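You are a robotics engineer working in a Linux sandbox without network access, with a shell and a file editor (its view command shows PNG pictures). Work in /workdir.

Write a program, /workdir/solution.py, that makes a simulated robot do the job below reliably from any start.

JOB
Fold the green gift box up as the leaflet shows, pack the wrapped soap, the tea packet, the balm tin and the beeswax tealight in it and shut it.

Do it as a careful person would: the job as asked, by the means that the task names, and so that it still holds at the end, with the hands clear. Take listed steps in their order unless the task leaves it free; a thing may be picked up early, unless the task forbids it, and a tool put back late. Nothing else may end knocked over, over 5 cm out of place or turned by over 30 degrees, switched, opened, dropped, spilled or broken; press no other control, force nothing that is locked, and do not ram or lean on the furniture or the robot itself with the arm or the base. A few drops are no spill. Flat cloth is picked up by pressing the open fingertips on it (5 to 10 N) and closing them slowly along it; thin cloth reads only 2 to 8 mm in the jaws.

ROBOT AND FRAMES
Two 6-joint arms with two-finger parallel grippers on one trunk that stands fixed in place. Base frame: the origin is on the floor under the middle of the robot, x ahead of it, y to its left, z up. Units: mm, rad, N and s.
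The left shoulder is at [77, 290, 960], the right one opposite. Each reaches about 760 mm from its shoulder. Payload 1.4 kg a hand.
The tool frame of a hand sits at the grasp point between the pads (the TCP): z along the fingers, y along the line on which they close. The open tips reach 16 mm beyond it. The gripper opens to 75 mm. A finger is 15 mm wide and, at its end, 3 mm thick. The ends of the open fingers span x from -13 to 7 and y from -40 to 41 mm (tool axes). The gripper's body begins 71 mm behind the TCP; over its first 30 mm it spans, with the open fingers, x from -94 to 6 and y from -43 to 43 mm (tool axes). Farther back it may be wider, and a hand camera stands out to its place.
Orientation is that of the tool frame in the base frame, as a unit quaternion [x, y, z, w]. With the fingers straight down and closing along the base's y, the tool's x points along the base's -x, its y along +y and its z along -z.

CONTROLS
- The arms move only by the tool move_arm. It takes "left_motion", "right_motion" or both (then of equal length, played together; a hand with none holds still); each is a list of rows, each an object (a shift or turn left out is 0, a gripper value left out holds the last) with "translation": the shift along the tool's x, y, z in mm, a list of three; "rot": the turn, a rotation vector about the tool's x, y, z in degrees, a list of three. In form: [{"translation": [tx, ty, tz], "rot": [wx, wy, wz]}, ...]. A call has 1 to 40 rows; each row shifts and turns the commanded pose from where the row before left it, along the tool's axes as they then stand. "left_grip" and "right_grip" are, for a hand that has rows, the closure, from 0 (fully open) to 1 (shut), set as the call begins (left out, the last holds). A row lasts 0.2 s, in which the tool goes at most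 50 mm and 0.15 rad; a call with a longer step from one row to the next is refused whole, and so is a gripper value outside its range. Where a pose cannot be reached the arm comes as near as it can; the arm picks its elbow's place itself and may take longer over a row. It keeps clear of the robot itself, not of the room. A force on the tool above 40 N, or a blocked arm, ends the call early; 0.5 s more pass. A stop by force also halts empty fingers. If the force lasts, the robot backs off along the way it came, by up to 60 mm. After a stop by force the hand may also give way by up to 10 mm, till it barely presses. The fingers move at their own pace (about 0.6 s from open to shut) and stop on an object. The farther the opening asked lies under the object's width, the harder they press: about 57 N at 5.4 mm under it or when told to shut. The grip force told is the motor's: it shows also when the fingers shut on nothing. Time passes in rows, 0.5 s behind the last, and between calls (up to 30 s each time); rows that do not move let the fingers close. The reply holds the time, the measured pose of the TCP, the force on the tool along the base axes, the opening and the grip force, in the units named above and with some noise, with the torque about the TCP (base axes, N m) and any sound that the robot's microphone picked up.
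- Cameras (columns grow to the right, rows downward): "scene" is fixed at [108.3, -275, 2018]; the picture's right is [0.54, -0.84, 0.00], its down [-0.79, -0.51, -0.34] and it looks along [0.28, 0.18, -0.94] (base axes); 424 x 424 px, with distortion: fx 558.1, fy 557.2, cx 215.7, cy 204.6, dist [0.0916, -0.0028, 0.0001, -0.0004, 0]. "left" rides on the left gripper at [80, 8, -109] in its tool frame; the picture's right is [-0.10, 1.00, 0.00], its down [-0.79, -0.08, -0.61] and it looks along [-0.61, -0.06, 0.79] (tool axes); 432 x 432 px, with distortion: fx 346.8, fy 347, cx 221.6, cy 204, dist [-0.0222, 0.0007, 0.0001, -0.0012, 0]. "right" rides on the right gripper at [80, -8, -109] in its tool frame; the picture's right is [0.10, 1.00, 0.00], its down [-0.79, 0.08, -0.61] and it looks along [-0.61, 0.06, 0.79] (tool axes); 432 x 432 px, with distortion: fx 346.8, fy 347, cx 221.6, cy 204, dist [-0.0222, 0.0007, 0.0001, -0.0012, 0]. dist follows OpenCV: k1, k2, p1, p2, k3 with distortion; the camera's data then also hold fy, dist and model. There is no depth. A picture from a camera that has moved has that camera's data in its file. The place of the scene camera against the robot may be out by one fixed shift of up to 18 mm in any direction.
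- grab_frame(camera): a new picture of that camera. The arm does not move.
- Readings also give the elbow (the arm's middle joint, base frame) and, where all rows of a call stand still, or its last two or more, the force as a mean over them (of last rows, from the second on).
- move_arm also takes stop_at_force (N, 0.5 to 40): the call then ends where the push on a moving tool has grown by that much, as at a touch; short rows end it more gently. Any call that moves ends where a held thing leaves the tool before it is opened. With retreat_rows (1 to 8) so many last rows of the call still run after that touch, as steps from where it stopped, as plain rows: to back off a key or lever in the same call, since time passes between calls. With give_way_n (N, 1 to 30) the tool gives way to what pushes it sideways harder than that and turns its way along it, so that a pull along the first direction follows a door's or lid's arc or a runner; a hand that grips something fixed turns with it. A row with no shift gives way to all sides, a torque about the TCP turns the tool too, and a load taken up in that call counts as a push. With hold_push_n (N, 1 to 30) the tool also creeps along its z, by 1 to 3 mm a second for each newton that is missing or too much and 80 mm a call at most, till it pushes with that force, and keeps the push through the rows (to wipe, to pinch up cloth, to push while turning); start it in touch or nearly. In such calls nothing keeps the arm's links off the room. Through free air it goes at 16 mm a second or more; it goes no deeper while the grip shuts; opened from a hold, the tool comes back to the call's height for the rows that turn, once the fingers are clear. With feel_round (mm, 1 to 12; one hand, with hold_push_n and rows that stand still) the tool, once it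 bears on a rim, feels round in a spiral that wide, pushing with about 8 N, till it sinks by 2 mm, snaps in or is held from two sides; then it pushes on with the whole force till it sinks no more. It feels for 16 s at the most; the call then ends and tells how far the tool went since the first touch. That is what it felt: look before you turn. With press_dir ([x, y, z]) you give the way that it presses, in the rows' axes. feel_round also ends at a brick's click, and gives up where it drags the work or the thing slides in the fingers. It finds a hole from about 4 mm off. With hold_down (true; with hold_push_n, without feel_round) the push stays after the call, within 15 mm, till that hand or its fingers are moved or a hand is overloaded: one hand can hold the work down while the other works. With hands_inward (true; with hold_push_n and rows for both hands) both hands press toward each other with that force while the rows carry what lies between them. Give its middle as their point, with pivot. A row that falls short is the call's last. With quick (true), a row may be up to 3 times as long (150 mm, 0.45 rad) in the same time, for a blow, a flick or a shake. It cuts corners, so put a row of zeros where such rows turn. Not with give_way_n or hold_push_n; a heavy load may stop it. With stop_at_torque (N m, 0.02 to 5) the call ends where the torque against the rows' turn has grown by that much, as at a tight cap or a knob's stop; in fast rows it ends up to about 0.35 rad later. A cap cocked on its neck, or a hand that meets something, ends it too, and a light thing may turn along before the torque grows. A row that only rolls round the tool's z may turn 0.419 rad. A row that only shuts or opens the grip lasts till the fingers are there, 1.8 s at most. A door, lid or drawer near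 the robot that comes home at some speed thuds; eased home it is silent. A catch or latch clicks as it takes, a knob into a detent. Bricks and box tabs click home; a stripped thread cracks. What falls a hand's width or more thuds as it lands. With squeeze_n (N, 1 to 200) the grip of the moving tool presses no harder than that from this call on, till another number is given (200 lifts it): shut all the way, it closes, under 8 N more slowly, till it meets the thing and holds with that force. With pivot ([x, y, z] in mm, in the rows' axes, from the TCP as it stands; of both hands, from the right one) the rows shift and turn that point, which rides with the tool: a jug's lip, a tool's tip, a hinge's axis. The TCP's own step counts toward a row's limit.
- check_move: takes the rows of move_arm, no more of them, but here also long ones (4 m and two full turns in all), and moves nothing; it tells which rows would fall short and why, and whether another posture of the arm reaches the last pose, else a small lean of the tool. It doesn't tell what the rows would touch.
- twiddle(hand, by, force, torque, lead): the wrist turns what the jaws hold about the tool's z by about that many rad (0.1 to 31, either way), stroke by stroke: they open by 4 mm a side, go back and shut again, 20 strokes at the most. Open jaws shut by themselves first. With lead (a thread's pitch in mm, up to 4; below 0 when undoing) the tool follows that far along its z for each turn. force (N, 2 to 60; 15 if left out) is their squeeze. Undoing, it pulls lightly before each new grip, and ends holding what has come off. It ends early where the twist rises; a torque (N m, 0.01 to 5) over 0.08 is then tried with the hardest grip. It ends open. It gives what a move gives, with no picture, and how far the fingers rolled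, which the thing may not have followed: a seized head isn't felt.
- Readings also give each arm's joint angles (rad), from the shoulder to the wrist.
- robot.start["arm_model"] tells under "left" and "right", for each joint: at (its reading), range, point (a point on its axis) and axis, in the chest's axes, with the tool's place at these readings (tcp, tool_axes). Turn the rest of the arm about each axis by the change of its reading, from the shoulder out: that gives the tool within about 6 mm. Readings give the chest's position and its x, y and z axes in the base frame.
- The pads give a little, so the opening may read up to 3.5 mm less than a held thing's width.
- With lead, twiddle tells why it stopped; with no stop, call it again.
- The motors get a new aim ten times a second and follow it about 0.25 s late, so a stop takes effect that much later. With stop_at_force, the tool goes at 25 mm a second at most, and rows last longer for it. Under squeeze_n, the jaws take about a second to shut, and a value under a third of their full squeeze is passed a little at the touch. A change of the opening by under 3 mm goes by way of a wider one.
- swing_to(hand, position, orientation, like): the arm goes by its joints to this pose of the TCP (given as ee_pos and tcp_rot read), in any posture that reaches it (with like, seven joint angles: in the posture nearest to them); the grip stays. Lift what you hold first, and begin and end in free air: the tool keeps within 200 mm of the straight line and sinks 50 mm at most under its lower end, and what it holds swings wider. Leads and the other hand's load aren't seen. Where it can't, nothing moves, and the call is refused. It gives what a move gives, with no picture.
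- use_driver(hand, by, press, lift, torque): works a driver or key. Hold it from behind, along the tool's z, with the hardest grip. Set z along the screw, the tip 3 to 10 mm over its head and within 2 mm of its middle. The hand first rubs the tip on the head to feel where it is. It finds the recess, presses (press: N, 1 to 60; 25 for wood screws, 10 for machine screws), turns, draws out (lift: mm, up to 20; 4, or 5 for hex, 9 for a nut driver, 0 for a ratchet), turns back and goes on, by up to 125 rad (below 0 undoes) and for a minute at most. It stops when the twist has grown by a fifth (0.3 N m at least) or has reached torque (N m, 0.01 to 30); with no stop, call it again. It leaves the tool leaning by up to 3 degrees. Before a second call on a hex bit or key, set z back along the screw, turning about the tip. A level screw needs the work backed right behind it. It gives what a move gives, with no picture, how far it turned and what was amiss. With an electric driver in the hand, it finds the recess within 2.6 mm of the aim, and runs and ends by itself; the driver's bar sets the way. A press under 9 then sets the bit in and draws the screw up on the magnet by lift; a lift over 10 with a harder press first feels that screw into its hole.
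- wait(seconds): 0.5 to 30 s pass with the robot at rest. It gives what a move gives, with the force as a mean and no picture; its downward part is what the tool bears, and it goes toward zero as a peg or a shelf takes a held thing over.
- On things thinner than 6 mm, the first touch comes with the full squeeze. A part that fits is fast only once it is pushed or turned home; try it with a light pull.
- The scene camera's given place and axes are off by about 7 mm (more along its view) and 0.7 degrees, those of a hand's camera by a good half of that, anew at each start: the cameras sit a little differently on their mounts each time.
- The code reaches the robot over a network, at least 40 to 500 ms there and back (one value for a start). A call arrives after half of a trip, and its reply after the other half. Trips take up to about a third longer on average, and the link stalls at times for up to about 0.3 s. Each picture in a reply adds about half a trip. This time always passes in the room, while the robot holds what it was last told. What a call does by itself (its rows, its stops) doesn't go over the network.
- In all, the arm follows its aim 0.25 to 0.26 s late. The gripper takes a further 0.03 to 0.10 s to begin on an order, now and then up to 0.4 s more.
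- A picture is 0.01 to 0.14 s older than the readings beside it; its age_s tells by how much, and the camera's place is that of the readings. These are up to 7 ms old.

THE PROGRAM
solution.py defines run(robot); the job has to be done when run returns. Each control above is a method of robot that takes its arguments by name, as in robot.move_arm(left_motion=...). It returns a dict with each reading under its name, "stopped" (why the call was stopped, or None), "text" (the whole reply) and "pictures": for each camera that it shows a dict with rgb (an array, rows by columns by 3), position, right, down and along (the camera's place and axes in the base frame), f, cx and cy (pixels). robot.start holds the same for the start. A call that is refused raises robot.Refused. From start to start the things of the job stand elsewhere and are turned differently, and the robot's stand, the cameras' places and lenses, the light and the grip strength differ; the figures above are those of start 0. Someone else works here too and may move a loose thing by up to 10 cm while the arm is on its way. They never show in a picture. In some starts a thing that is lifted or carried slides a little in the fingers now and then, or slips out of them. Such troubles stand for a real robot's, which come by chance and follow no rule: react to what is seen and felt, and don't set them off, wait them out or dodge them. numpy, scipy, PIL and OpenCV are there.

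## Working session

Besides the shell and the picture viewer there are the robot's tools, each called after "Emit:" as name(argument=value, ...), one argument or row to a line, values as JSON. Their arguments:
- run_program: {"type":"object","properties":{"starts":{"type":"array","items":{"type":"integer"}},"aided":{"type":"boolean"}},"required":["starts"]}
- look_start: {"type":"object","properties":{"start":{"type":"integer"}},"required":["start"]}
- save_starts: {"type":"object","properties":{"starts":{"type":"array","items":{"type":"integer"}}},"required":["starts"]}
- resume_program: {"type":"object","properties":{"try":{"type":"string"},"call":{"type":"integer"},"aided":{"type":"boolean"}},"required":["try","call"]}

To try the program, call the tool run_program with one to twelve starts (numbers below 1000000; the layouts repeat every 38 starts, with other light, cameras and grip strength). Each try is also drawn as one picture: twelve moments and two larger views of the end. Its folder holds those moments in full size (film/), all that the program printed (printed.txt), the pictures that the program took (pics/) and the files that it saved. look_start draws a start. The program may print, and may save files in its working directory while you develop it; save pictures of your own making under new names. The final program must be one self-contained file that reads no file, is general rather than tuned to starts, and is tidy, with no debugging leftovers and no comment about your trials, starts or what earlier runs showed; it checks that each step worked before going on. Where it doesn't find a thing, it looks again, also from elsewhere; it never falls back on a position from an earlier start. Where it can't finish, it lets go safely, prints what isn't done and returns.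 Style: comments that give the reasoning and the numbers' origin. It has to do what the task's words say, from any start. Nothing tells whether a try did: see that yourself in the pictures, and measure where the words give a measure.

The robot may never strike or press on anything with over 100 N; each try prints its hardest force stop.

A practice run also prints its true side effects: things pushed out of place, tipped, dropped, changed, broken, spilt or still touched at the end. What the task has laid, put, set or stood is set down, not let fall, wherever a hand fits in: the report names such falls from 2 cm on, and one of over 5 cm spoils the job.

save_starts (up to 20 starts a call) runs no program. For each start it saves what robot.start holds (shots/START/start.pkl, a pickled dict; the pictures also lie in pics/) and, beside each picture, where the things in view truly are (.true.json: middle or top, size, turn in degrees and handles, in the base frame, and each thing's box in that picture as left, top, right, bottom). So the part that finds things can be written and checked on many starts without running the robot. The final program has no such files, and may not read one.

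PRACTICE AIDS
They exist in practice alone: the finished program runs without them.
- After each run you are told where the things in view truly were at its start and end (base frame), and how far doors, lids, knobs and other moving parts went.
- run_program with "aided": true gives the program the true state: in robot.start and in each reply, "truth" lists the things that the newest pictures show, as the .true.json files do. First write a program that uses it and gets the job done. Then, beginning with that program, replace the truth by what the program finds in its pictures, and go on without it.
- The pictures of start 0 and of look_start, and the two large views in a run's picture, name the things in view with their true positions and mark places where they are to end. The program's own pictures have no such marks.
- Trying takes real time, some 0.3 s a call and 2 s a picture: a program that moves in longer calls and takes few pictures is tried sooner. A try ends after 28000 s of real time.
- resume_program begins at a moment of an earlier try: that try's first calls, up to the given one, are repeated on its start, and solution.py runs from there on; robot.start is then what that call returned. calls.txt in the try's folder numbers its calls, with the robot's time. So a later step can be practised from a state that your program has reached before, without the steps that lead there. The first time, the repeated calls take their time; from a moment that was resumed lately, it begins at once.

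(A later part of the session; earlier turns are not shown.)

```bash
cd /workdir; for r in 067_start158 067_start161 067_start179 066_start84 066_start79; do echo == $r; grep -B8 -A2 "slip off the edge of the \(top\|front\)" runs/$r/lines.txt | cut -c1-150; done
```

```text
== 067_start158
335   confirm 0.84 [-0.5  1.   0. ] 0.6 81
342   edge -5.0 lifted [54.8 12.9] True | front 4 top 3 inner 3 top 3
343   edge -5.0 lifted [-8.  38.7] False | front -0 top -0 inner -0 top -0
349   edge -5.0 lifted [54.  15.1] True | front 4 top 3 inner 3 top 3
350   edge -5.0 lifted [-8.5 38.3] False | front -0 top -0 inner -0 top -0
355   edge -5.0 lifted [54.3 10.8] True | front 3 top 3 inner 2 top 3
356   edge -5.0 lifted [45.  35.5] True | front 8 top 13 inner 12 top 13
357   edge -5.0 lifted [-10.   37.6] False | front -0 top -0 inner -0 top -0
359 say Trouble: the fingers slip off the edge of the top
366 box 0.89 [432.  47.] 15 front 1 top -2 | off [-8.  5.] -0 
366   state 364 cpu 49
--
373   edge -5.0 lifted [54.8 13.4] True | front 4 top 3 inner 3 top 3
374   edge -5.0 lifted [-6.1 37.1] False | front -0 top -1 inner -0 top -1
379   edge -5.0 lifted [53.9 10.5] True | front 3 top 2 inner 2 top 2
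380   edge -5.0 lifted [42.8 31. ] True | front 8 top 10 inner 9 top 10
381   edge -5.0 lifted [40.7 31. ] True | front 8 top 10 inner 9 top 10
382   edge -5.0 lifted [-6.4 32. ] False | front -0 top -0 inner -0 top -0
386   edge -5.0 lifted [47.5 11.4] True | front 3 top 2 inner 2 top 2
387   edge -5.0 lifted [-7.8 33.2] False | front -0 top -0 inner -0 top -0
390 say Trouble: the fingers slip off the edge of the top
397 box 0.87 [425.  55.] 13 front 0 top -2 | off [-9.  6.] -0 
397   state 395 cpu 50
== 067_start161
262 plan Overfold top 10 ('right', (0, -1, 15, -3), ((0, 140, 3.0), 49))
264   confirm 0.80 [0.5 0.5 0. ] 0.5 72
269   edge -4.8 lifted [53.9 17.1] True | front 4 top 5 inner 4 top 5
270   edge -4.8 lifted [-5.7 46. ] False | front -0 top -0 inner -0 top -0
273   edge -5.0 lifted [53.4 18.1] True | front 4 top 5 inner 5 top 5
274   edge -5.0 lifted [-5.7 46.5] False | front -0 top -0 inner 0 top -0
279   edge -4.9 lifted [53.6 17.2] True | front 4 top 4 inner 4 top 4
280   edge -4.9 lifted [-5.  45.1] False | front -0 top -0 inner -0 top -0
281 say Trouble: the fingers slip off the edge of the top
288 box 0.82 [387. -34.] 2 front -0 top -2 | off [7. 0.] 1 back ear+=90
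288   state 286 cpu 50
== 067_start179
274   push 155 [-1.6  2.4 -2. ] | top 147
279 box 0.89 [ 429. -153.] 30 front 1 top 87 inner -3 | off [-2.  1.] 0 inner=2
279   state 277 cpu 50
279 plan Overfold front -8 ('right', (0, -1, 30, -3), ((0, 20, 3.0), 275))
281   confirm 0.89 [0.7 1.7 0. ] -0.1 129
286   edge -1.1 lifted [38.8  8.6] False | front 12 top 96 inner 2 front 12
292   edge -5.0 lifted [37.6 10.5] False | front 14 top 98 inner 2 front 14
298   edge -5.0 lifted [34.8 12.3] False | front 16 top 96 inner 2 front 16
301 say Trouble: the fingers slip off the edge of the front
308 box 0.89 [ 417. -139.] 28 front 5 top 89 | off [-1.  2.] 1 top=85 inner=2
308   state 306 cpu 51
== 066_start84
299 box 0.92 [ 434. -179.] 19 front 1 top 86 inner -2 | off [-10.   5.] 0 inner=2
299   state 297 cpu 68
299 plan Overfold front -9 ('right', (0, -1, 15, -10), ((0, 20, 3.0), 221))
301   confirm 0.91 [ 1.9 -1.2  0. ] 0.5 121
307   edge -3.1 lifted [43.  10.1] True | front 12 top 94 inner 2 front 12
308   edge -3.1 lifted [35.5 18.3] False | front 21 top 93 inner 2 front 21
314   edge -5.0 lifted [38.3 12.1] False | front 20 top 88 inner 2 front 20
317   edge -5.0 lifted [37.6 12.1] False | front 21 top 88 inner 1 front 21
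320 say Trouble: the fingers slip off the edge of the front
327 box 0.87 [ 428. -167.] 17 front 8 top 88 | off [-9.  4.] 0 top=84 inner=1
327   state 325 cpu 70
== 066_start79
464 plan Overfold top 10 ('right', (0, -1, 15, -3), ((0, 140, 3.0), 16))
466   confirm 0.82 [-1.3  1.1  0. ] 0.9 68
472   edge -3.7 lifted [54.2 15.8] True | front 5 top 4 inner 4 top 4
473   edge -3.7 lifted [-3.4 42.2] False | front -0 top -1 inner -0 top -1
479   edge -4.2 lifted [54.  16.6] True | front 4 top 5 inner 4 top 5
480   edge -4.2 lifted [-6.9 41.4] False | front -0 top -0 inner -0 top -0
484   edge -4.3 lifted [54.1 17. ] True | front 5 top 5 inner 4 top 5
485   edge -4.3 lifted [-5.8 41.6] False | front -0 top -0 inner -0 top -0
487 say Trouble: the fingers slip off the edge of the top
495 box 0.88 [394.  -4.] 9 front 0 top -0 | off [6. 3.] -0 
495   state 493 cpu 82
495 plan Overfold top 7 ('right', (0, -1, 30, -3), ((0, 95, 3.0), 2))
497   confirm 0.78 [-0.3 -1.   0. ] 0.4 71
502   edge -4.8 lifted [54.1 17.1] True | front 5 top 4 inner 4 top 4
503   edge -4.8 lifted [-1.5 41.3] False | front -0 top -0 inner -0 top -0
509   edge -5.0 lifted [52.7 16.9] True | front 5 top 4 inner 4 top 4
510   edge -5.0 lifted [-7.1 44.9] False | front -0 top -0 inner -0 top -0
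516   edge -5.0 lifted [53.  15.7] True | front 4 top 3 inner 3 top 3
517   edge -5.0 lifted [-1.9 40.5] False | front -0 top -0 inner -0 top -0
521 say Trouble: the fingers slip off the edge of the top
529 box 0.89 [394.  -2.] 10 front 1 top -2 | off [6. 3.] 1 wing+=0
529   state 527 cpu 83
```

```bash
cd /workdir; ls src; wc -l src/*.py; cat mk2.sh; cat src/a_head.py src/b_arm.py
```

```text
a_head.py
b_arm.py
c_box.py
d_see.py
e_room.py
f_rig.py
g_look.py
h_plan.py
i_fold.py
j_shift.py
k_carry.py
l_job.py
z_a.py
z_debug.py
    92 src/a_head.py
   286 src/b_arm.py
   174 src/c_box.py
   344 src/d_see.py
   309 src/e_room.py
   299 src/f_rig.py
   237 src/g_look.py
   181 src/h_plan.py
   588 src/i_fold.py
   211 src/j_shift.py
   211 src/k_carry.py
   168 src/l_job.py
     2 src/z_a.py
   172 src/z_debug.py
  3274 total
#!/bin/bash
# usage: mk2.sh [final]   builds solution.py from src
cd /workdir; cat src/[a-y]_*.py > /tmp/all.py
if [ "$1" = final ]; then grep -v '#DBG' /tmp/all.py > solution.py; else cat /tmp/all.py src/z_*.py > solution.py; fi
python3 -m py_compile solution.py
"""Fold the green gift box, pack the four gifts and shut it.

The blank is the one known shape in view, so the hand cameras and the soft arms
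are first calibrated on it. After that the program keeps a model of the box (its
place and the angle of every crease), fits it to new pictures after each step,
and goes on only when the fit shows that the step has worked.

Units: mm and N; joint angles in rad; crease angles, headings and leans in degrees.
"""
import re
from collections import Counter, namedtuple
from contextlib import suppress
from copy import copy
from functools import cache
from itertools import combinations, product

import cv2
import numpy as np
from scipy import ndimage
from scipy.optimize import brentq
from scipy.spatial import cKDTree
from scipy.spatial.distance import cdist
from scipy.spatial.transform import Rotation
import pickle, time  #DBG
np.set_printoptions(precision=1, suppress=True, linewidth=200)  #DBG

DEG = np.pi / 180
EX, EY, EZ = np.eye(3)
ZERO = np.zeros(3)
TABLE = 730.0  # height of the work top; the calibration takes up what it is out by


class Trouble(Exception):
    """A step cannot be done, or has not worked."""


class Stopped(Trouble):
    """The robot has ended a move early."""


class CutShort(Trouble):
    """The robot has kept an arm from coming too near itself."""


class GiveUp(Exception):
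    """Trying again is of no more use."""


def unit(v):
    v = np.asarray(v, float)
    return v / np.linalg.norm(v, axis=-1, keepdims=True)


def cross(a, b):
    """Cross product of two plain vectors, without numpy's overhead."""
    return np.array([a[1] * b[2] - a[2] * b[1], a[2] * b[0] - a[0] * b[2], a[0] * b[1] - a[1] * b[0]])


def turn(vector):
    """Rotation matrix of a rotation vector (rad)."""
    return cv2.Rodrigues(np.asarray(vector, float))[0]


def turn_between(a, b):
    """Rotation vector that takes the axes a to the axes b, in the axes a."""
    return Rotation.from_matrix(a.T @ b).as_rotvec()


def spin(degrees):
    return turn(EZ * degrees * DEG)


def heading(v):
    return np.arctan2(v[1], v[0]) / DEG


def wrap(degrees, period=360):
    return (degrees + period / 2) % period - period / 2


def sin(degrees):
    return np.sin(degrees * DEG)


def cos(degrees):
    return np.cos(degrees * DEG)


def blend(first, last, steps):
    """Even steps from first (left out) to last."""
    return np.linspace(np.array(first, float), np.array(last, float), steps + 1)[1:]

# ---------------------------------------------------------------- the arms

HANDS = ('left', 'right')
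OTHER = {'left': 'right', 'right': 'left'}
SIDE = {'left': 1.0, 'right': -1.0}

# Joints, links and ranges as robot.start["arm_model"] gives them. The third of
# the seven joint readings never moves. The first is kept from swinging back to the trunk.
MOVING = [0, 1, 3, 4, 5, 6]
Q_MIN = np.array([-1.4, -1.536, 0.24, -1.536, 0.035, -2.059])
Q_MAX = np.array([1.62, 2.059, 3.054, 1.536, 3.107, 2.059])
UPPER_ARM, FOREARM, CRANK = 264.0, np.hypot(245, 60), np.arctan2(245, 60) - np.pi / 2
WRIST = np.array([44, 0, 166.3])  # the TCP seen from the wrist, tool axes
TIP = np.array([0, 0, 16.0])

# How the joints give, from comparing commands, readings and pictures: the
# motors' stiffness (N m/rad), the lag that friction leaves behind a command,
# the play between motor and link, and the links' sag (rad per N m of weight).
STIFFNESS = np.array([80, 80, 80, 10, 10, 10.0])
LAG = np.array([8, 22, 18, 15, 16, 16]) * 1e-3
PLAY = np.array([0.2, 0.1, 0.02, 0.05, 0.13, 0.11]) * DEG
SAG = np.array([0, 0.05, 0, 0.4, 0.3, 0]) * DEG


def shoulder(hand):
    return np.array([60, 300 * SIDE[hand], 960.0])


def forward(hand, q):
    """TCP, tool axes, and a point on each joint's axis with its direction."""
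    side = SIDE[hand]
    plane = turn(-side * q[0] * EZ)
    pitch = q[1] + q[2] + q[3]
    points = [shoulder(hand)]
    for length, angle in ((20, np.pi / 2), (UPPER_ARM, q[1]), (FOREARM, q[1] + q[2] + CRANK), (74, pitch)):
        points.append(points[-1] + length * (plane[:, 0] * np.sin(angle) + EZ * np.cos(angle)))
    pitched = plane @ turn(pitch * EY)
    tool = pitched @ turn(-side * (q[4] - np.pi / 2) * EX) @ turn(-side * q[5] * EZ)
    axes = [-side * EZ, plane[:, 1], plane[:, 1], plane[:, 1], -side * pitched[:, 0], -side * tool[:, 2]]
    return points[-1] + tool @ WRIST, tool, np.array(points + points[-1:]), np.array(axes)


def inverse(hand, p, tool):
    """Joint angles for one pose or an array of poses (elbow up).

    Also gives the reach left over (in 100 mm) and the joints' points and axes.
    """
    side, origin = SIDE[hand], shoulder(hand)
    wrist = p - tool @ WRIST - origin
    yaw = np.arctan2(wrist[..., 1], wrist[..., 0])
    out = np.stack([np.cos(yaw), np.sin(yaw), 0 * yaw], -1)
    across = np.stack([-np.sin(yaw), np.cos(yaw), 0 * yaw], -1)
    m0, m1, m2 = (out[..., None] * tool).sum(-2), (across[..., None] * tool).sum(-2), tool[..., 2, :]
    swing = np.arcsin(np.clip(-m1[..., 2], -1, 1))
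    pitch = np.arctan2(m0[..., 2], m2[..., 2]) % (2 * np.pi)
    c, s = np.cos(pitch), np.sin(pitch)
    roll = np.arctan2(np.cos(swing) * m1[..., 0] + np.sin(swing) * (s * m0[..., 0] + c * m2[..., 0]),
                      c * m0[..., 0] - s * m2[..., 0])
    r, z = np.hypot(wrist[..., 0], wrist[..., 1]) - 20 - 74 * s, wrist[..., 2] - 74 * c
    span = np.hypot(r, z)
    elbow = np.arccos(np.clip((span ** 2 - UPPER_ARM ** 2 - FOREARM ** 2) / (2 * UPPER_ARM * FOREARM), -1, 1))
    lift = np.arctan2(r, z) - np.arctan2(FOREARM * np.sin(elbow), UPPER_ARM + FOREARM * np.cos(elbow))
    q = np.stack([-side * yaw, lift, elbow - CRANK, pitch - lift - elbow + CRANK,
                  np.pi / 2 - side * swing, -side * roll], -1)

    def along(angle):
        return out * np.sin(angle)[..., None] + EZ * np.cos(angle)[..., None]

    points = np.stack([0 * out, 20 * out, 20 * out + UPPER_ARM * along(lift),
                       wrist - 74 * along(pitch), wrist, wrist], -2) + origin
    axes = np.stack([0 * out - side * EZ, across, across, across,
                     -side * along(pitch + np.pi / 2), -side * tool[..., 2]], -2)
    return q, (512 - span) / 100, points, axes


def weight_torques(hand, q):
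    """Torque of the arm's own weight on each joint (N m); masses fitted to the sag."""
    _, tool, points, axes = forward(hand, q)
    masses = np.array([1.47, 0.98, 0.47, 0.4, 0.75]) * 9.81e-3
    centres = np.vstack([(points[1:4] + points[2:5]) / 2, points[4] + tool[:, 2] * 20, points[4] + tool @ [5, 0, 80]])
    levers = centres[None] - points[:, None]
    carried = np.arange(1, 6)[None] >= np.arange(6)[:, None]
    return ((levers[..., 0] * axes[:, 1:2] - levers[..., 1] * axes[:, :1]) * carried) @ masses


def strain(levers, axes, lead):
    """Share of the allowed lead of the command over the joints that a push uses.

    The robot calls the arm blocked when the wrist's pitch trails by about 0.13
    rad, another joint by 0.18 rad or the tool by 140 mm; friction takes its part.
    """
    shift = np.linalg.norm((levers * lead[..., None]).sum(-2), axis=-1)
    twist = np.linalg.norm((axes * lead[..., None]).sum(-2), axis=-1)
    return np.max([np.abs(lead[..., 3]) / 0.108, np.abs(lead).max(-1) / 0.15, shift / 102, twist / 0.29], 0)


def strongest_press(place, points, axes, way):
    """The hardest that the arm can press one way at a place of its tool (N); takes arrays too."""
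    levers = np.cross(axes, place[..., None, :] - points)
    return 1 / strain(levers, axes, levers @ way / 1000 / STIFFNESS)


@cache
def hand_balls(hand, opening):
    """The hand as balls (x, y, z, radius) in the tool frame."""
    parts = [((-12, 0, -72, 20), (-80, 0, -72, 20), 4), ((-44, 0, -100, 32), (-44, 0, -166, 32), 4),
             ((88, 8 * SIDE[hand], -120, 22),) * 2 + (1,), ((62, 6 * SIDE[hand], -122, 10), (0, 0, -122, 10), 4)]
    for k in (1, -1):
        parts += [((0, k * (opening / 2 + 2), 11, 5), (-3, k * (opening / 2 + 7), -45, 12), 6),
                  ((-12, k * (opening / 2 + 3), 2, 5), (-88, k * (opening / 2 + 10), -58, 14), 7),
                  ((-12, k * 44, -72, 18), (-84, k * 44, -72, 18), 4)]
    return np.vstack([np.linspace(*part) for part in parts])


# The fingers' ends are there to touch the card and the table; all else keeps off.
ENDS = hand_balls('left', 0)[:, 2] >= -15
# The balls that follow the hand's: wrist motor, wrist, forearm, upper arm.
ARM_RADII = [34] * 2 + [34] * 3 + [36, 34, 36, 42, 48, 57, 57] + [42, 44, 54, 59, 62]
MOTOR, UPPER = len(ENDS) + 1, len(ENDS) + 12
OUTERMOST = [4, 6, 8, 10, 13, 18, 22, 25, 26, 29, 30, 35, 39, 42, 43, 46, 47, 48, *range(49, 64, 2)]


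def ball_gap(a, b):
    return (cdist(a[:, :3], b[:, :3]) - a[:, 3:] - b[:, 3]).min()


class Pose:
    """Where a point of the tool is to be, with what axes, and how it is to push."""

    def __init__(self, place, axes, point=TIP, force=ZERO, second=None):
        self.axes, self.point = axes, np.asarray(point, float)
        self.p = np.asarray(place, float) - axes @ self.point
        self.pushes = [(self.point, force)] + ([second] if second else [])

    @property
    def place(self):
        return self.p + self.axes @ self.point

    def moved(self, shift):
        return Pose(self.place + shift, self.axes, self.point)

    def within(self, frame):
        """This pose in the room, when it is given in the frame of a box or a gift."""
        (_, force), *more = [(point, frame.axes @ force) for point, force in self.pushes]
        return Pose(frame.p + frame.axes @ self.place, frame.axes @ self.axes, self.point, force, *more)

    def line_to(self, goal, step):
        """Poses from here to the goal, no more than step mm and 0.1 rad apart."""
        rotation = turn_between(self.axes, goal.axes)
        count = int(max(np.linalg.norm(goal.p - self.p) / step, np.linalg.norm(rotation) / 0.1) + 1)
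        return [Pose(self.p + (goal.p - self.p) * f, self.axes @ turn(rotation * f), ZERO) for f in blend(0, 1, count)]


class Arm:
    """One arm: its readings, its calibration and the command it was last given."""

    def __init__(self, hand, start):
        self.hand, self.origin = hand, shoulder(hand)
        # Found by the calibration: the joints' zeros, then shift and turn of
        # the shoulder, then shift and turn of the camera on its mount.
        self.errors = np.zeros(18)
        self.load = np.zeros((0, 3))  # corners of what the hand carries, tool frame
        self.pinching = False  # whether the jaws are meant to be holding something
        self.read(start)
        self.forget_command()

    def read(self, reply):
        self.read_p = np.array(reply[self.hand + '_ee_pos'])
        self.read_axes = Rotation.from_quat(reply[self.hand + '_tcp_rot']).as_matrix()
        self.q = inverse(self.hand, self.read_p, self.read_axes)[0]
        self.opening = reply[self.hand + '_opening']
        self.force = np.array(reply[self.hand + '_force'])
        self.torque = np.array(reply[self.hand + '_torque'])

    def forget_command(self, trim=0):
        """After a stop the robot's command is where the arm stands."""
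        self.command, self.aim = self.q.copy(), self.q.copy()
        self.way, self.lead, self.trim = np.zeros(6), np.zeros(6), np.zeros(6) + trim

    def lean_on_play(self):
        """Which side of its play each joint lies on: its motor has last pulled toward the command."""
        return np.clip((self.q - self.command) / (0.6 * LAG), -1, 1)

    def true(self, q, play=0):
        """As forward(), for where the arm truly is at the readings q."""
        p, tool, points, axes = forward(self.hand, q + self.errors[:6] + SAG * weight_torques(self.hand, q) + PLAY * play)
        tilt = turn(self.errors[9:12])
        return self.to_room(p), tilt @ tool, self.to_room(points), axes @ tilt.T

    def to_room(self, points):
        return self.origin + (points - self.origin) @ turn(self.errors[9:12]).T + self.errors[6:9]

    def pose(self):
        p, tool = self.true(self.q, self.lean_on_play())[:2]
        return Pose(p, tool, ZERO)

    def aimed_pose(self):
        p, tool = self.true(self.aim)[:2]
        return Pose(p, tool, ZERO)

    def where(self, point):
        """Where a point of the tool truly is."""
        pose = self.pose()
        return pose.p + pose.axes @ point

    def solve(self, p, tool):
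        """Readings at which the tool is at these true poses (sag aside), and the room to the joints' stops."""
        tilt = turn(self.errors[9:12])
        links, reach, points, axes = inverse(self.hand, self.origin + (p - self.origin - self.errors[6:9]) @ tilt,
                                             tilt.T @ tool)
        q = links - self.errors[:6]
        room = np.minimum(np.minimum(q, links) - Q_MIN, Q_MAX - np.maximum(q, links)).min(-1)
        return q, np.minimum(room, reach), self.to_room(points), axes

    def balls(self, p, tool, points, opening):
        """The hand, the wrist with its motor, the forearm and the upper arm as balls; takes arrays of poses too."""
        hand = hand_balls(self.hand, round(opening))
        t = np.linspace(0, 1, 7)[:, None]
        post, root, elbow, cuff, wrist = (points[..., None, k, :] for k in range(5))
        motor = unit(np.cross(wrist - cuff, np.cross(EZ, root - post)))
        centres = np.concatenate([hand[:, :3] @ np.swapaxes(tool, -1, -2) + p[..., None, :],
                                  wrist + motor * [[42], [80]], wrist + (cuff - wrist) * t[::3],
                                  cuff + (elbow - cuff) * t, root + (elbow - root) * t[2:]], -2)
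        radii = np.broadcast_to(np.r_[hand[:, 3], ARM_RADII], centres.shape[:-1])
        return np.concatenate([centres, radii[..., None]], -1)

    def balls_at(self, q, opening):
        return self.balls(*self.true(q)[:3], opening)

    def balls_now(self):
        return self.balls_at(self.q, self.opening)

    def target(self, pose):
        """Joint readings for a pose, and the lead beyond them that makes its push."""
        axes = pose.axes
        for _ in range(20):
            q, room, points, joint_axes = self.solve(pose.place - axes @ pose.point, axes)
            if room >= 0.04:
                break
            # At the edge of the range, keep the point and lean the hand outward.
            axes = turn(unit(cross(pose.place - self.origin, EZ)) * DEG) @ axes
        else:
            raise Trouble('the %s arm cannot reach %s' % (self.hand, pose.place.round()))
        p = pose.place - axes @ pose.point
        lead = sum(np.cross(joint_axes, p + axes @ point - points) @ force for point, force in pose.pushes)
        lead = lead / 1000 / STIFFNESS
        lead /= max(1, strain(np.cross(joint_axes, p - points), joint_axes, lead))
        return np.r_[q - SAG * weight_torques(self.hand, q), lead]

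    def correct(self, target):
        """Trim the command so that joints which have stuck short of the target get there."""
        error = target[:6] - self.q - PLAY * self.lean_on_play()
        stuck = np.abs(error) > 0.003
        lead = self.command - self.q - target[6:]
        self.aim, self.way = target[:6], np.where(stuck, np.sign(error), self.way)
        wanted = self.q + target[6:] + lead - np.clip(lead, -LAG, LAG) + 0.8 * error + LAG * self.way
        self.trim = np.where(stuck, wanted, self.command) - self.aim - target[6:] - (LAG + PLAY) * self.way

    def joint_line(self, start, goal):
        """Targets along a straight line of the joints, as fast as rows may go, easing in at the end."""
        poses = [forward(self.hand, q)[:2] for q in np.linspace(start, goal, 9)]
        pace = max(max(np.linalg.norm(a[0] - b[0]) / 40, np.linalg.norm(turn_between(a[1], b[1])) / 0.125)
                   for a, b in zip(poses, poses[1:]))
        count = int(8 * pace) + 1
        return [np.r_[start + (goal - start) * k / (count + 0.4), np.zeros(6)]
                for k in [*range(1, count + 1), count + 0.3, count + 0.4]]

    def rows(self, targets):
        """Rows for move_arm. Each joint is led by its friction's lag, the way it is going."""
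        rows = []
        p0, tool0 = forward(self.hand, self.command)[:2]
        for target in targets:
            self.way = np.clip(self.way + (target[:6] - self.aim) / 0.002, -1, 1)
            self.aim, self.lead = target[:6], target[6:]
            command = np.clip(self.aim + (LAG + PLAY) * self.way + self.trim + target[6:], Q_MIN + 0.03, Q_MAX - 0.03)
            while True:
                p, tool = forward(self.hand, command)[:2]
                rotation = turn_between(tool0, tool)
                excess = max(np.linalg.norm(p - p0) / 49, np.linalg.norm(rotation) / 0.147)
                if excess <= 1:
                    break
                command = self.command + (command - self.command) * 0.98 / excess
            rows.append({'translation': (tool0.T @ (p - p0)).tolist(), 'rot': (rotation / DEG).tolist()})
            self.command, p0, tool0 = command, p, tool
        return rows
```

```bash
cd /workdir; cat src/c_box.py src/e_room.py
```

```text
# ---------------------------------------------------------------- the box

CARD = 3.0  # thickness of the board


def mirrored(outline):
    return [(-x, y) for x, y in outline[::-1]]


def both_halves(half):
    return half + mirrored(half)


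# The flat blank, measured in calibrated pictures: x across, y from the middle
# of the base toward the lid. Each panel has its parent, a point of its crease,
# the way out from that crease, and its outline.
PANELS = {
    'base': (None, None, None, both_halves([(86.4, -69), (86.4, 69)])),
    'front': ('base', (0, -69), (0, -1), both_halves([(88.4, -119), (88.4, -69)])),
    'top': ('front', (0, -119), (0, -1), both_halves([(84.4, -124.8), (84.4, -119)])),
    'inner': ('top', (0, -124.8), (0, -1), both_halves([(81.4, -173.3), (84.4, -124.8)])),
    'back': ('base', (0, 69), (0, 1), both_halves([(87.2, 69), (87.2, 118)])),
    'lid': ('back', (0, 118), (0, 1), both_halves([(83.5, 118), (83.5, 246)])),
    'flap': ('lid', (0, 246), (0, 1), both_halves([(78.3, 246), (66.3, 287.6)])),
}
HALF_PANELS = {
    'side': ('base', (86.4, 0), (1, 0), [(86.4, -66.3), (136.3, -66.3), (136.3, 66.3), (86.4, 66.3)]),
    'front ear': ('side', (86.4, -66.3), (0, -1),
                  [(90.8, -126.3), (124.6, -126.3), (134.4, -106), (134.4, -66.3), (90.8, -66.3)]),
    'back ear': ('side', (86.4, 66.3), (0, 1),
                 [(90.6, 66.3), (134.5, 66.3), (134.5, 101.8), (124.6, 122), (90.6, 122)]),
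    'wing': ('lid', (82, 195), (1, 0),
             [(82, 123.9), (92, 126.6), (102, 133.7), (110, 144), (118, 157.3), (124, 169.8), (124, 223.8), (82, 240.7)]),
    'tab': ('inner', (48, -173.3), (0, -1), [(32, -176), (64, -176), (65.5, -173.3), (30.5, -173.3)]),
}
for _name, (_parent, _point, _out, _outline) in HALF_PANELS.items():
    for _mark, _sign in (('+', 1), ('-', -1)):
        PANELS[_name + _mark] = (_parent + _mark * (_parent in HALF_PANELS), (_point[0] * _sign, _point[1]),
                                 (_out[0] * _sign, _out[1]), _outline if _sign > 0 else mirrored(_outline))
NAMES = list(PANELS)
CREASES = [name for name in NAMES[1:] if not name.startswith('tab')]
SLOT = (29.5, 66.5, -65, -60.4)  # |x| and y of the two slots in the base


def family(name):
    """A panel and all that hang on it."""
    return [name] + [kin for child in NAMES if PANELS[child][0] == name for kin in family(child)]


class Plate:
    """A panel as a convex solid, with points along its rim and over its face."""

    def __init__(self, name):
        outline = PANELS[name][3]
        corners = np.c_[outline, np.zeros(len(outline))]
        sides = np.roll(corners, -1, 0) - corners
        outward = unit(np.cross(sides, EZ))
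        self.corners = corners
        self.normals = np.vstack([EZ, -EZ, outward])
        self.offsets = np.r_[CARD, 0, (outward * corners).sum(1)]
        # Faces and creases are green; cut edges show the brown core.
        creases = [PANELS[kin][1:3] for kin in CREASES if name in (kin, PANELS[kin][0])]
        self.green = np.array([True, True] + [any(abs((point - corner) @ way) < 2 and abs(way @ out) > 0.999 for point, out in creases)
                                              for corner, way in zip(corners[:, :2], outward[:, :2])])
        counts = (np.linalg.norm(sides, axis=1) // 5).astype(int)
        self.rim = np.vstack([c + s * (np.arange(n)[:, None] + 0.5) / max(n, 1) for c, s, n in zip(corners, sides, counts)])
        self.rim_way = np.repeat(unit(sides), counts, 0)
        low, high = corners.min(0), corners.max(0)
        grid = np.array(list(product(np.arange(low[0], high[0], 16), np.arange(low[1], high[1], 16), [0])))
        grid = grid[(grid @ outward.T < self.offsets[2:] - 4).all(1)]
        self.cloud = np.vstack([corners, self.rim[::2], grid]) + EZ * CARD / 2

    def hit(self, origin, rays):
        """Where rays (in the blank's frame) first meet the plate, and whether it is green there."""
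        speed = self.normals @ rays.T
        with np.errstate(divide='ignore', invalid='ignore'):
            depth = (self.offsets - self.normals @ origin)[:, None].astype(np.float32) / speed
        entries = np.where(speed < 0, depth, 0)
        enter, leave = entries.max(0), np.where(speed > 0, depth, np.inf).min(0)
        return np.where((enter < leave) & (enter > 0), enter, np.inf), entries[self.green].max(0) >= enter


PLATES = {name: Plate(name) for name in NAMES}


class Box:
    """Place and heading of the base on the table, and each crease's angle from flat."""

    def __init__(self, place, yaw, angles=None):
        self.p, self.yaw, self.axes = np.array([*place, TABLE][:3], float), yaw, spin(yaw)
        self.angles = {name: float((angles or {}).get(name, 0)) for name in NAMES}
        self.frames = {'base': (self.axes, self.p)}

    def bent(self, angles):
        return Box(self.p, self.yaw, {**self.angles, **angles})

    def bend(self, name):
        """A crease's angle; the two creases at the wall's top count as one."""
        return self.angles[name] + self.angles['inner'] * (name == 'top')

    def at(self, *local):
        return self.p + self.axes @ local

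    def local(self, points):
        return (points - self.p) @ self.axes

    def frame(self, name):
        """Axes and origin that take the flat blank's coordinates to the room, for one panel."""
        if name not in self.frames:
            parent, point, out, _ = PANELS[name]
            axes, origin = self.frame(parent)
            point = np.array([*point, CARD / 2])
            fold = turn(cross([*out, 0], EZ) * self.angles[name] * DEG)
            self.frames[name] = axes @ fold, origin + axes @ (point - fold @ point)
        return self.frames[name]

    def on(self, name, points):
        axes, origin = self.frame(name)
        return np.asarray(points, float) @ axes.T + origin

    def crease(self, name):
        """A point of the crease, the way out from it with the panel unfolded, and the axis of the fold."""
        parent, point, out, _ = PANELS[name]
        axes = self.frame(parent)[0]
        return self.on(parent, [*point, CARD / 2]), axes @ [*out, 0], axes @ cross([*out, 0], EZ)

    def cloud(self, without=()):
        return np.vstack([self.on(name, PLATES[name].cloud) for name in NAMES if name not in without])

    def cast(self, origin, rays, names=NAMES):
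        """For each ray: depth of the nearest panel, its index (-1 for none), and whether it shows green."""
        depth = np.full(len(rays), np.inf)
        index, green = np.full(len(rays), -1), np.zeros(len(rays), bool)
        for name in names:
            axes, shift = self.frame(name)
            start, ways = (origin - shift) @ axes, rays @ axes
            near, face = PLATES[name].hit(start, ways)
            first = np.nonzero(near < depth)[0]
            depth[first], index[first], green[first] = near[first], NAMES.index(name), face[first]
            if name == 'base':
                x, y, _ = (start + ways[first] * near[first, None]).T
                green[first] &= ~((np.abs(x) > SLOT[0]) & (np.abs(x) < SLOT[1]) & (y > SLOT[2]) & (y < SLOT[3]))
        return depth, index, green

    def corners(self, names=NAMES):
        return np.vstack([self.on(name, PLATES[name].corners) for name in names])

    def rims(self, names):
        """Points on the rims of both faces of some panels, the rims' directions, and the panels' indices."""
        parts = [(self.on(name, plate.rim + EZ * z), plate.rim_way @ self.frame(name)[0].T, [k] * len(plate.rim))
                 for k, (name, plate) in enumerate(PLATES.items()) if name in names for z in (0, CARD)]
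        return [np.concatenate(part) for part in zip(*parts)]


# What follows once the inner wall's tabs are in their slots. Most of it is then hidden.
LOCKED = {'side+': 89, 'side-': 89, 'front ear+': 90, 'front ear-': 90, 'front': 89, 'top': 88, 'inner': 92}


def is_locked(box):
    return all(box.angles[name] == angle for name, angle in LOCKED.items())


def lid_slope(box):
    return 180 - box.angles['back'] - box.angles['lid']


def is_shut(box):
    """Only a flap that is tucked in keeps the lid from springing up again."""
    return box.angles['back'] > 80 and lid_slope(box) < 14


def hidden_creases(box):
    return ['flap'] if is_shut(box) else []

# ---------------------------------------------------------------- the gifts and the table

PURPLE, PALE, YELLOW = range(3)
# Half length, half width, radius of the corners, height, and the colour that marks it.
GIFT_SHAPES = {
    'soap': (30, 20, 2, 18, PURPLE),
    'tea packet': (30, 22, 1, 18, PALE),
    'tealight': (19.5, 19.5, 19.5, 16, YELLOW),
    'balm tin': (25, 25, 25, 18, PALE),
}
TIN_LABEL = 21.3  # radius of the orange label inside the tin's bare rim


class Gift:
    """A gift where it lies: the middle of its underside, and the heading of its length."""

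    def __init__(self, name, p, yaw=0.0):
        self.name, self.p, self.yaw, self.axes = name, np.array(p, float), yaw, spin(yaw)
        length, width, self.corner, self.height, self.colour = GIFT_SHAPES[name]
        self.half, self.round = np.array([length, width]), self.corner == length

    def corners(self, grown=0.0):
        """Points around the underside, then around the top."""
        angles = np.arange(7.5, 360, 15)
        ways = np.c_[cos(angles), sin(angles)]
        outline = np.c_[np.sign(ways) * (self.half - self.corner) + ways * (self.corner + grown), 0 * angles]
        return self.p + np.vstack([outline, outline + EZ * self.height]) @ self.axes.T

    def side_distance(self, points):
        beyond = np.abs((points - self.p) @ self.axes[:, :2]) - self.half + self.corner
        return np.linalg.norm(np.maximum(beyond, 0), axis=-1) - self.corner

    def distance(self, points):
        side, above = self.side_distance(points), points[..., 2] - self.p[2] - self.height
        return np.where(above > 0, np.hypot(np.maximum(side, 0), above), side)


def colour_shares(view):
    """Brightness, and the shares of red, green and blue in it."""
    rgb = cv2.GaussianBlur(view.rgb, (0, 0), 0.7)
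    total = rgb.sum(-1)
    return total, *np.moveaxis(rgb, -1, 0) / (total + 10)


def ramp(value, none, full):
    return np.clip((value - none) / (full - none), 0, 1).astype(np.float32)


def gift_colours(view):
    """How purple, pale and yellow each pixel is.

    Blue's share is 0.2 on wood and 0.3 on white; the yellow measure is 0.12 on
    wood and 0.24 on wax. Glare shifts both, hence the wide ramps.
    """
    total, red, green, blue = colour_shares(view)
    lit = ramp(total, 130, 220) * ramp(view.greenness, 0.12, 0.05)
    purple = ramp(green, 0.315, 0.295) * ramp(blue, 0.28, 0.33) * ramp(total, 80, 140)
    yellow = ramp(green - blue - 0.6 * (red - green), 0.05, 0.24)
    return np.dstack([purple, ramp(blue, 0.21, 0.3) * lit * (1 - purple), yellow * lit])


def gift_pattern(gift, cell, level, view=None):
    """Weights by colour that give 1 on a perfect match: its colour within its outline, none just outside."""
    half = int(50 / cell)

    def area(grown, part=slice(None)):
        points = view.feet(gift.corners(grown)[part], level) if view else gift.corners(grown)
        fine = np.zeros((4 * (2 * half + 1),) * 2, np.float32)
        paint(fine, ((points - gift.p) / cell + half) * 4 + 1.5, 1)
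        return cv2.resize(fine, None, fx=0.25, fy=0.25, interpolation=cv2.INTER_AREA)

    def even(weights):
        return weights / weights.sum()

    body, top = area(0), slice(24, None)
    around = even(area(5) - body)
    pattern = np.zeros(body.shape + (3,), np.float32)
    if gift.name == 'balm tin':
        label = area(TIN_LABEL - gift.corner, top)
        pattern[..., YELLOW] = 0.6 * (even(label) - even(body - label))
        pattern[..., PALE] = 0.6 * (even(body - label) - around / 2 - even(label) / 2)
    else:
        # Print covers the middle, and it is the rim that tells the place.
        pattern[..., gift.colour] = even(body - 0.6 * area(-7, top)) - around
    if gift.name == 'tealight':
        # The tin's label is nearly as yellow, but has a pale rim.
        pattern[..., PALE] = 0.7 * (even(area(12) - area(8)) - even(area(6) - area(2)))
    return pattern


def match_gift(gift, views, low, high, cell, yaws):
    """Places over an area, the gift's best match at each, and the heading among yaws that gives it.

    On coarse cells the views are merged; on fine ones each has its own outline, sides and all.
    """
    fine, half = cell < 2, int(50 / cell)
    level = gift.p[2] - TABLE + gift.height * (1 if fine else 0.6)
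    grid = table_grid(low - half * cell, high + (half + 0.5) * cell, cell, level)
    places = grid[half:-half, half:-half] - EZ * (level + TABLE - gift.p[2])
    layers = []
    for view, colours in views:
        pixels = view.project(grid)
        shown = view.shows(pixels).astype(np.float32)
        if shown[half:-half, half:-half].any():
            layers.append((view, shown, sample(colours, pixels) * shown[..., None]))
    if layers and not fine:
        count = sum(shown for _, shown, _ in layers)
        layers = [(None, np.minimum(count, 1), sum(layer[2] for layer in layers) / np.maximum(count, 1)[..., None])]
    scores = []
    for yaw in yaws:
        total = weight = np.zeros(places.shape[:2])
        for view, shown, colours in layers:
            pattern = gift_pattern(Gift(gift.name, gift.p, yaw), cell, level, view)
            extent = np.abs(pattern).sum(-1)
            share = ramp(cv2.matchTemplate(shown, extent / extent.sum(), cv2.TM_CCORR), 0.6, 1)
            total, weight = total + share * cv2.matchTemplate(colours, pattern, cv2.TM_CCORR), weight + share
        scores.append(total / (weight + 0.15))
    return places.reshape(-1, 3), np.max(scores, 0).ravel(), np.array(yaws)[np.argmax(scores, 0).ravel()]


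def weakest_side(gift, views):
    """Contrast across the poorest quarter of a gift's outline. A corner of some larger thing has none there."""
    inset, colour = (TIN_LABEL - gift.corner, YELLOW) if gift.name == 'balm tin' else (0, gift.colour)
    total, count = np.zeros(48), np.zeros(48)
    for view, colours in views:
        outline = gift.corners(inset)[24 * bool(inset):]
        hull = cv2.convexHull(view.feet(outline, gift.p[2] - TABLE)[:, :2].astype(np.float32))[:, 0] - gift.p[:2]
        middle = (hull.min(0) + hull.max(0)) / 2
        ways = np.c_[cos(np.arange(48) * 7.5), sin(np.arange(48) * 7.5)]
        normals = (np.roll(hull, -1, 0) - hull) @ [[0, -1], [1, 0]]
        radii = 1 / (ways @ normals.T / (((hull - middle) * normals).sum(1) + 1e-9)).max(1)
        pixels = view.project(gift.p + np.stack([np.c_[middle + ways * (radii[:, None] + d), 0 * radii] for d in (-2.5, 2.5)]))
        shown = view.shows(pixels).all(0)
        inner, outer = sample(colours, pixels)[..., colour]
        total, count = total + shown * (inner - outer), count + shown
    total, count = (ndimage.uniform_filter1d(a, 12, mode='wrap') for a in (total, count))
    return (total / (count + 0.1)).min()


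def likely_places(name, views, low, high, others, floor):
    """Up to four places in an area where a gift may lie, each with its score."""
    gift = Gift(name, [0, 0, TABLE + floor])
    steps = np.arange(1) if gift.round else np.arange(-3, 4)
    places, scores, yaws = match_gift(gift, views, np.array(low[:2], float), np.array(high[:2], float), 3.0,
                                      [0] if gift.round else range(0, 180, 15))
    for other in others:
        scores *= other.side_distance(places) > 5
    likely = []
    for _ in range(4):
        k = scores.argmax()
        if scores[k] < 0.12:
            break
        gift = Gift(name, places[k], yaws[k])
        scores *= np.linalg.norm(places - gift.p, axis=1) > 30
        for reach, cell, step in ((9, 1.5, 5), (3, 1.0, 1.5)):
            near, match, turned = match_gift(gift, views, gift.p[:2] - reach, gift.p[:2] + reach, cell, gift.yaw + step * steps)
            gift = Gift(name, near[match.argmax()], turned[match.argmax()])
        side = weakest_side(gift, views)
        find_gifts.score.setdefault(name, []).append("%.2f+%.2f" % (match.max(), side))  #DBG
        if side > 0.08 or gift.colour == PURPLE and match.max() > 0.45:  # nothing else is purple
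            likely.append((match.max() + side, gift))
    return likely


def find_gifts(names, views, low, high, others, floor=0.0):
    """Search an area for gifts that lie at the height floor, and give those that show.

    In glare the two round ones look much alike, so the places are dealt out for the best sum of scores.
    """
    def value(choice):
        gifts = [gift for _, gift in choice if gift]
        return all(np.linalg.norm(a.p - b.p) > 30 for a, b in combinations(gifts, 2)) * sum(score for score, _ in choice)

    find_gifts.score = {}  #DBG
    views = [(view, gift_colours(view)) for view in views]
    absent = (0.4, None)  # a gift scores 0.5 to 1.4, bare wood and the gear less than this
    choices = product(*([absent] + likely_places(name, views, low, high, others, floor) for name in names))
    return [gift for _, gift in max(choices, key=value) if gift]


def gift_outline(view, gift):
    """Points 3 mm apart on the level edges of a gift that a camera sees, and the edges' directions."""
    ring = gift.corners()[:24]
    lengths = np.r_[0, np.cumsum(np.linalg.norm(np.roll(ring, -1, 0) - ring, axis=1))]
    marks = np.arange(0, lengths[-1], 3)
    below, ahead = (np.column_stack([np.interp(at, lengths[:-1], axis, period=lengths[-1]) for axis in ring.T])
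                    for at in (marks, marks + 0.1))
    ways = unit(ahead - below)
    facing = (np.cross(ways, EZ) * (view.p - below)).sum(1) > 0
    return np.vstack([below + EZ * gift.height, below[facing]]), np.vstack([ways, ways[facing]])


def trace_gift(view, gift, box):
    """Find a gift in a close-up, within 18 mm and 15 degrees of where it should be; None if it is not there.

    From so near, glare and shade spoil the colours, so it goes by the outline.
    """
    total, red, green, blue = colour_shares(view)
    layers = np.dstack([np.log(total + 30) / 0.03, blue / 0.005, (green - red) / 0.005])  # in units of the wood's grain
    down, right = np.gradient(cv2.GaussianBlur(layers, (0, 0), 1), axis=(0, 1))
    # Each pixel's edge as a vector at twice its angle, so that both contrasts count alike; none is longer than 1.
    edges = np.dstack([(right ** 2 - down ** 2).sum(-1), 2 * (right * down).sum(-1)])
    edges /= 1 + (right ** 2 + down ** 2).sum(-1, keepdims=True)
    shifts = table_grid((-18, -18), (19, 19), 1.0, -TABLE).reshape(-1, 1, 3)
    best = 0.92, None  # a gift scores over 1; a wrong place that shares two of its sides, up to 0.85
    trace_gift.score = 0  #DBG
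    for yaw in [0] if gift.round else gift.yaw + np.arange(-15, 16, 3):
        points, ways = gift_outline(view, Gift(gift.name, gift.p, yaw))
        pixels, (across, along) = view.project(points + shifts), unit(view.project(points + ways) - view.project(points)).T
        shown = view.shows(pixels) & (box.cast(view.p, points - view.p)[0] > 0.97)
        votes = shown * (sample(edges, pixels) * np.c_[along ** 2 - across ** 2, -2 * across * along]).sum(-1)
        side = np.eye(4)[np.round((heading(ways.T) - yaw) / 90).astype(int) % 4]
        scores = votes.sum(1) / (shown.sum(1) + 5) + 0.5 * np.sort(votes @ side / (shown @ side + 2))[:, 1]
        trace_gift.score = max(trace_gift.score, scores.max())  #DBG
        if scores.max() > best[0]:
            best = scores.max(), Gift(gift.name, gift.p + shifts[scores.argmax(), 0], yaw)
    return best[1]


class Room:
    """The table's edges, and the height of whatever else stands on it."""

    CELL = 10.0
    LOW, HIGH = np.array([100.0, -700.0, TABLE]), np.array([1000.0, 800.0])
    EASEL, EASEL_SLOPE = 280.0, 2.2  # the leaflet's stand: its height, and its rise per mm behind its foot
    GEAR, TUBE = 145.0, 85.0  # heights of the tallest candle gear and of the mould tubes

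    def __init__(self):
        self.near = self.right = None
        self.grid = table_grid(self.LOW, self.HIGH, self.CELL)
        self.assume(490)

    def assume(self, reach):
        """Until they are seen, reckon with low things up to x = reach, and the easel's height beyond."""
        self.set_heights(np.where(self.grid[..., 0] > reach, self.EASEL, self.TUBE))

    def set_heights(self, heights):
        self.heights = heights
        free = np.arange(0, 420, self.CELL) >= heights[..., None]
        self.field = (ndimage.distance_transform_edt(free) - 0.5) * self.CELL

    def distance(self, points):
        cells = np.moveaxis((points - self.LOW) / self.CELL, -1, 0)
        return ndimage.map_coordinates(self.field, cells, order=1, mode='nearest')

    def inside(self, points):
        """How far points lie within the table's near edge and right end."""
        return np.minimum(points[..., 0] - self.near, points[..., 1] - self.right)

    def find_edges(self, views):
        """The top is more yellow than the floor; its edges run along the base's axes."""
        cell, low = 4.0, np.array([100.0, -700.0])
        grid = table_grid(low, (750, 300), cell)
        steps = [[], []]
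        for view in views:
            pixels = view.project(grid)
            red, green, blue = np.moveaxis(sample(view.rgb, pixels), -1, 0)
            yellow = np.where(view.shows(pixels) & (sample(view.greenness, pixels) < 0.05), green - blue, np.nan)
            for axis in (0, 1):
                steps[axis].append(np.clip(np.roll(yellow, -2, axis) - np.roll(yellow, 2, axis), -20, 20))
        edges = []
        for axis in (0, 1):
            step = np.array(steps[axis])
            rise = np.nansum(step, (0, 2 - axis)) / (np.isfinite(step).sum((0, 2 - axis)) + 150)
            rise = ndimage.uniform_filter1d(rise, 4)[:100]
            edges.append(low[axis] + (rise.argmax() - 0.5) * cell)
        self.near, self.right = edges

    def find_things(self, views, from_above, box, gifts):
        """Map what stands on the table: it is where no picture sees wood, the card or a gift."""
        on_table = self.inside(self.grid) > 8
        unknown = on_table & (cKDTree(box.cloud()[:, :2]).query(self.grid[..., :2], distance_upper_bound=20)[0] > 20)
        taken = unknown.copy()
        for view in views:
            view.mask(gifts)
            total, _, green, blue = colour_shares(view)
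            pixels = view.project(self.grid)
            wood = view.shows(pixels) & unknown & (np.abs(sample(blue, pixels) - 0.2) < 0.06)
            if wood.sum() > 30:
                usual = [np.median(sample(image, pixels)[wood]) for image in (total, green, blue)]
                bare = (total > 0.3 * usual[0]) & (np.abs(green - usual[1]) < 0.022) & (np.abs(blue - usual[2]) < 0.055)
                bare = cv2.blur((bare | (view.covered > 0)).astype(np.float32), (5, 5))
                taken &= ~(view.shows(pixels) & (sample(bare, pixels) > 0.7))
        taken = ndimage.binary_opening(taken, np.ones((3, 3)))
        depth = np.cumsum(taken, 0) - np.maximum.accumulate(np.cumsum(taken, 0) * ~taken, 0)
        heights = taken * np.clip(depth * self.CELL * self.EASEL_SLOPE, self.GEAR, self.EASEL)
        tubes = self.find_tubes(from_above) * on_table
        # The tubes stand in a group past the gifts, and one may have been missed: keep above all from the first one on.
        past = self.grid[0, :, 1] > max([gift.p[1] + 25 for gift in gifts] + [box.corners()[:, 1].max()])
        tubes |= np.maximum.accumulate(tubes.any(0) & past) & on_table
        self.set_heights(np.maximum(heights, tubes * (self.TUBE + 5)))

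    def find_tubes(self, views):
        """The mould tubes have the colour of the wood; only the pale rings of their mouths show."""
        cell = self.CELL / 5
        grid = table_grid(self.LOW, self.HIGH, cell, self.TUBE)
        radii = np.hypot(*np.mgrid[-13:14, -13:14]) * cell
        ring, around = (ramp(np.abs(radii - radius), 2.5, 0.5) for radius in (15.5, 21))
        total = weight = 0
        for view in views:
            pixels = view.project(grid)
            shown = ((sample(view.covered, pixels) == 0) & view.camera.within(pixels)).astype(np.float32)
            share = ramp(cv2.filter2D(shown, -1, around / around.sum()), 0.6, 1)
            pale = sample(gift_colours(view)[..., PALE], pixels) * shown
            match = cv2.filter2D(pale, -1, ring / ring.sum() - 1.5 * around / around.sum())
            total, weight = total + share * cv2.dilate(match, np.ones((3, 3))), weight + share
        self.dbg = total / (weight + 0.3)  #DBG
        mouths = (total / (weight + 0.3) > 0.27).astype(np.uint8)
        return cv2.dilate(mouths, (radii < 20).astype(np.uint8))[::5, ::5] > 0
```

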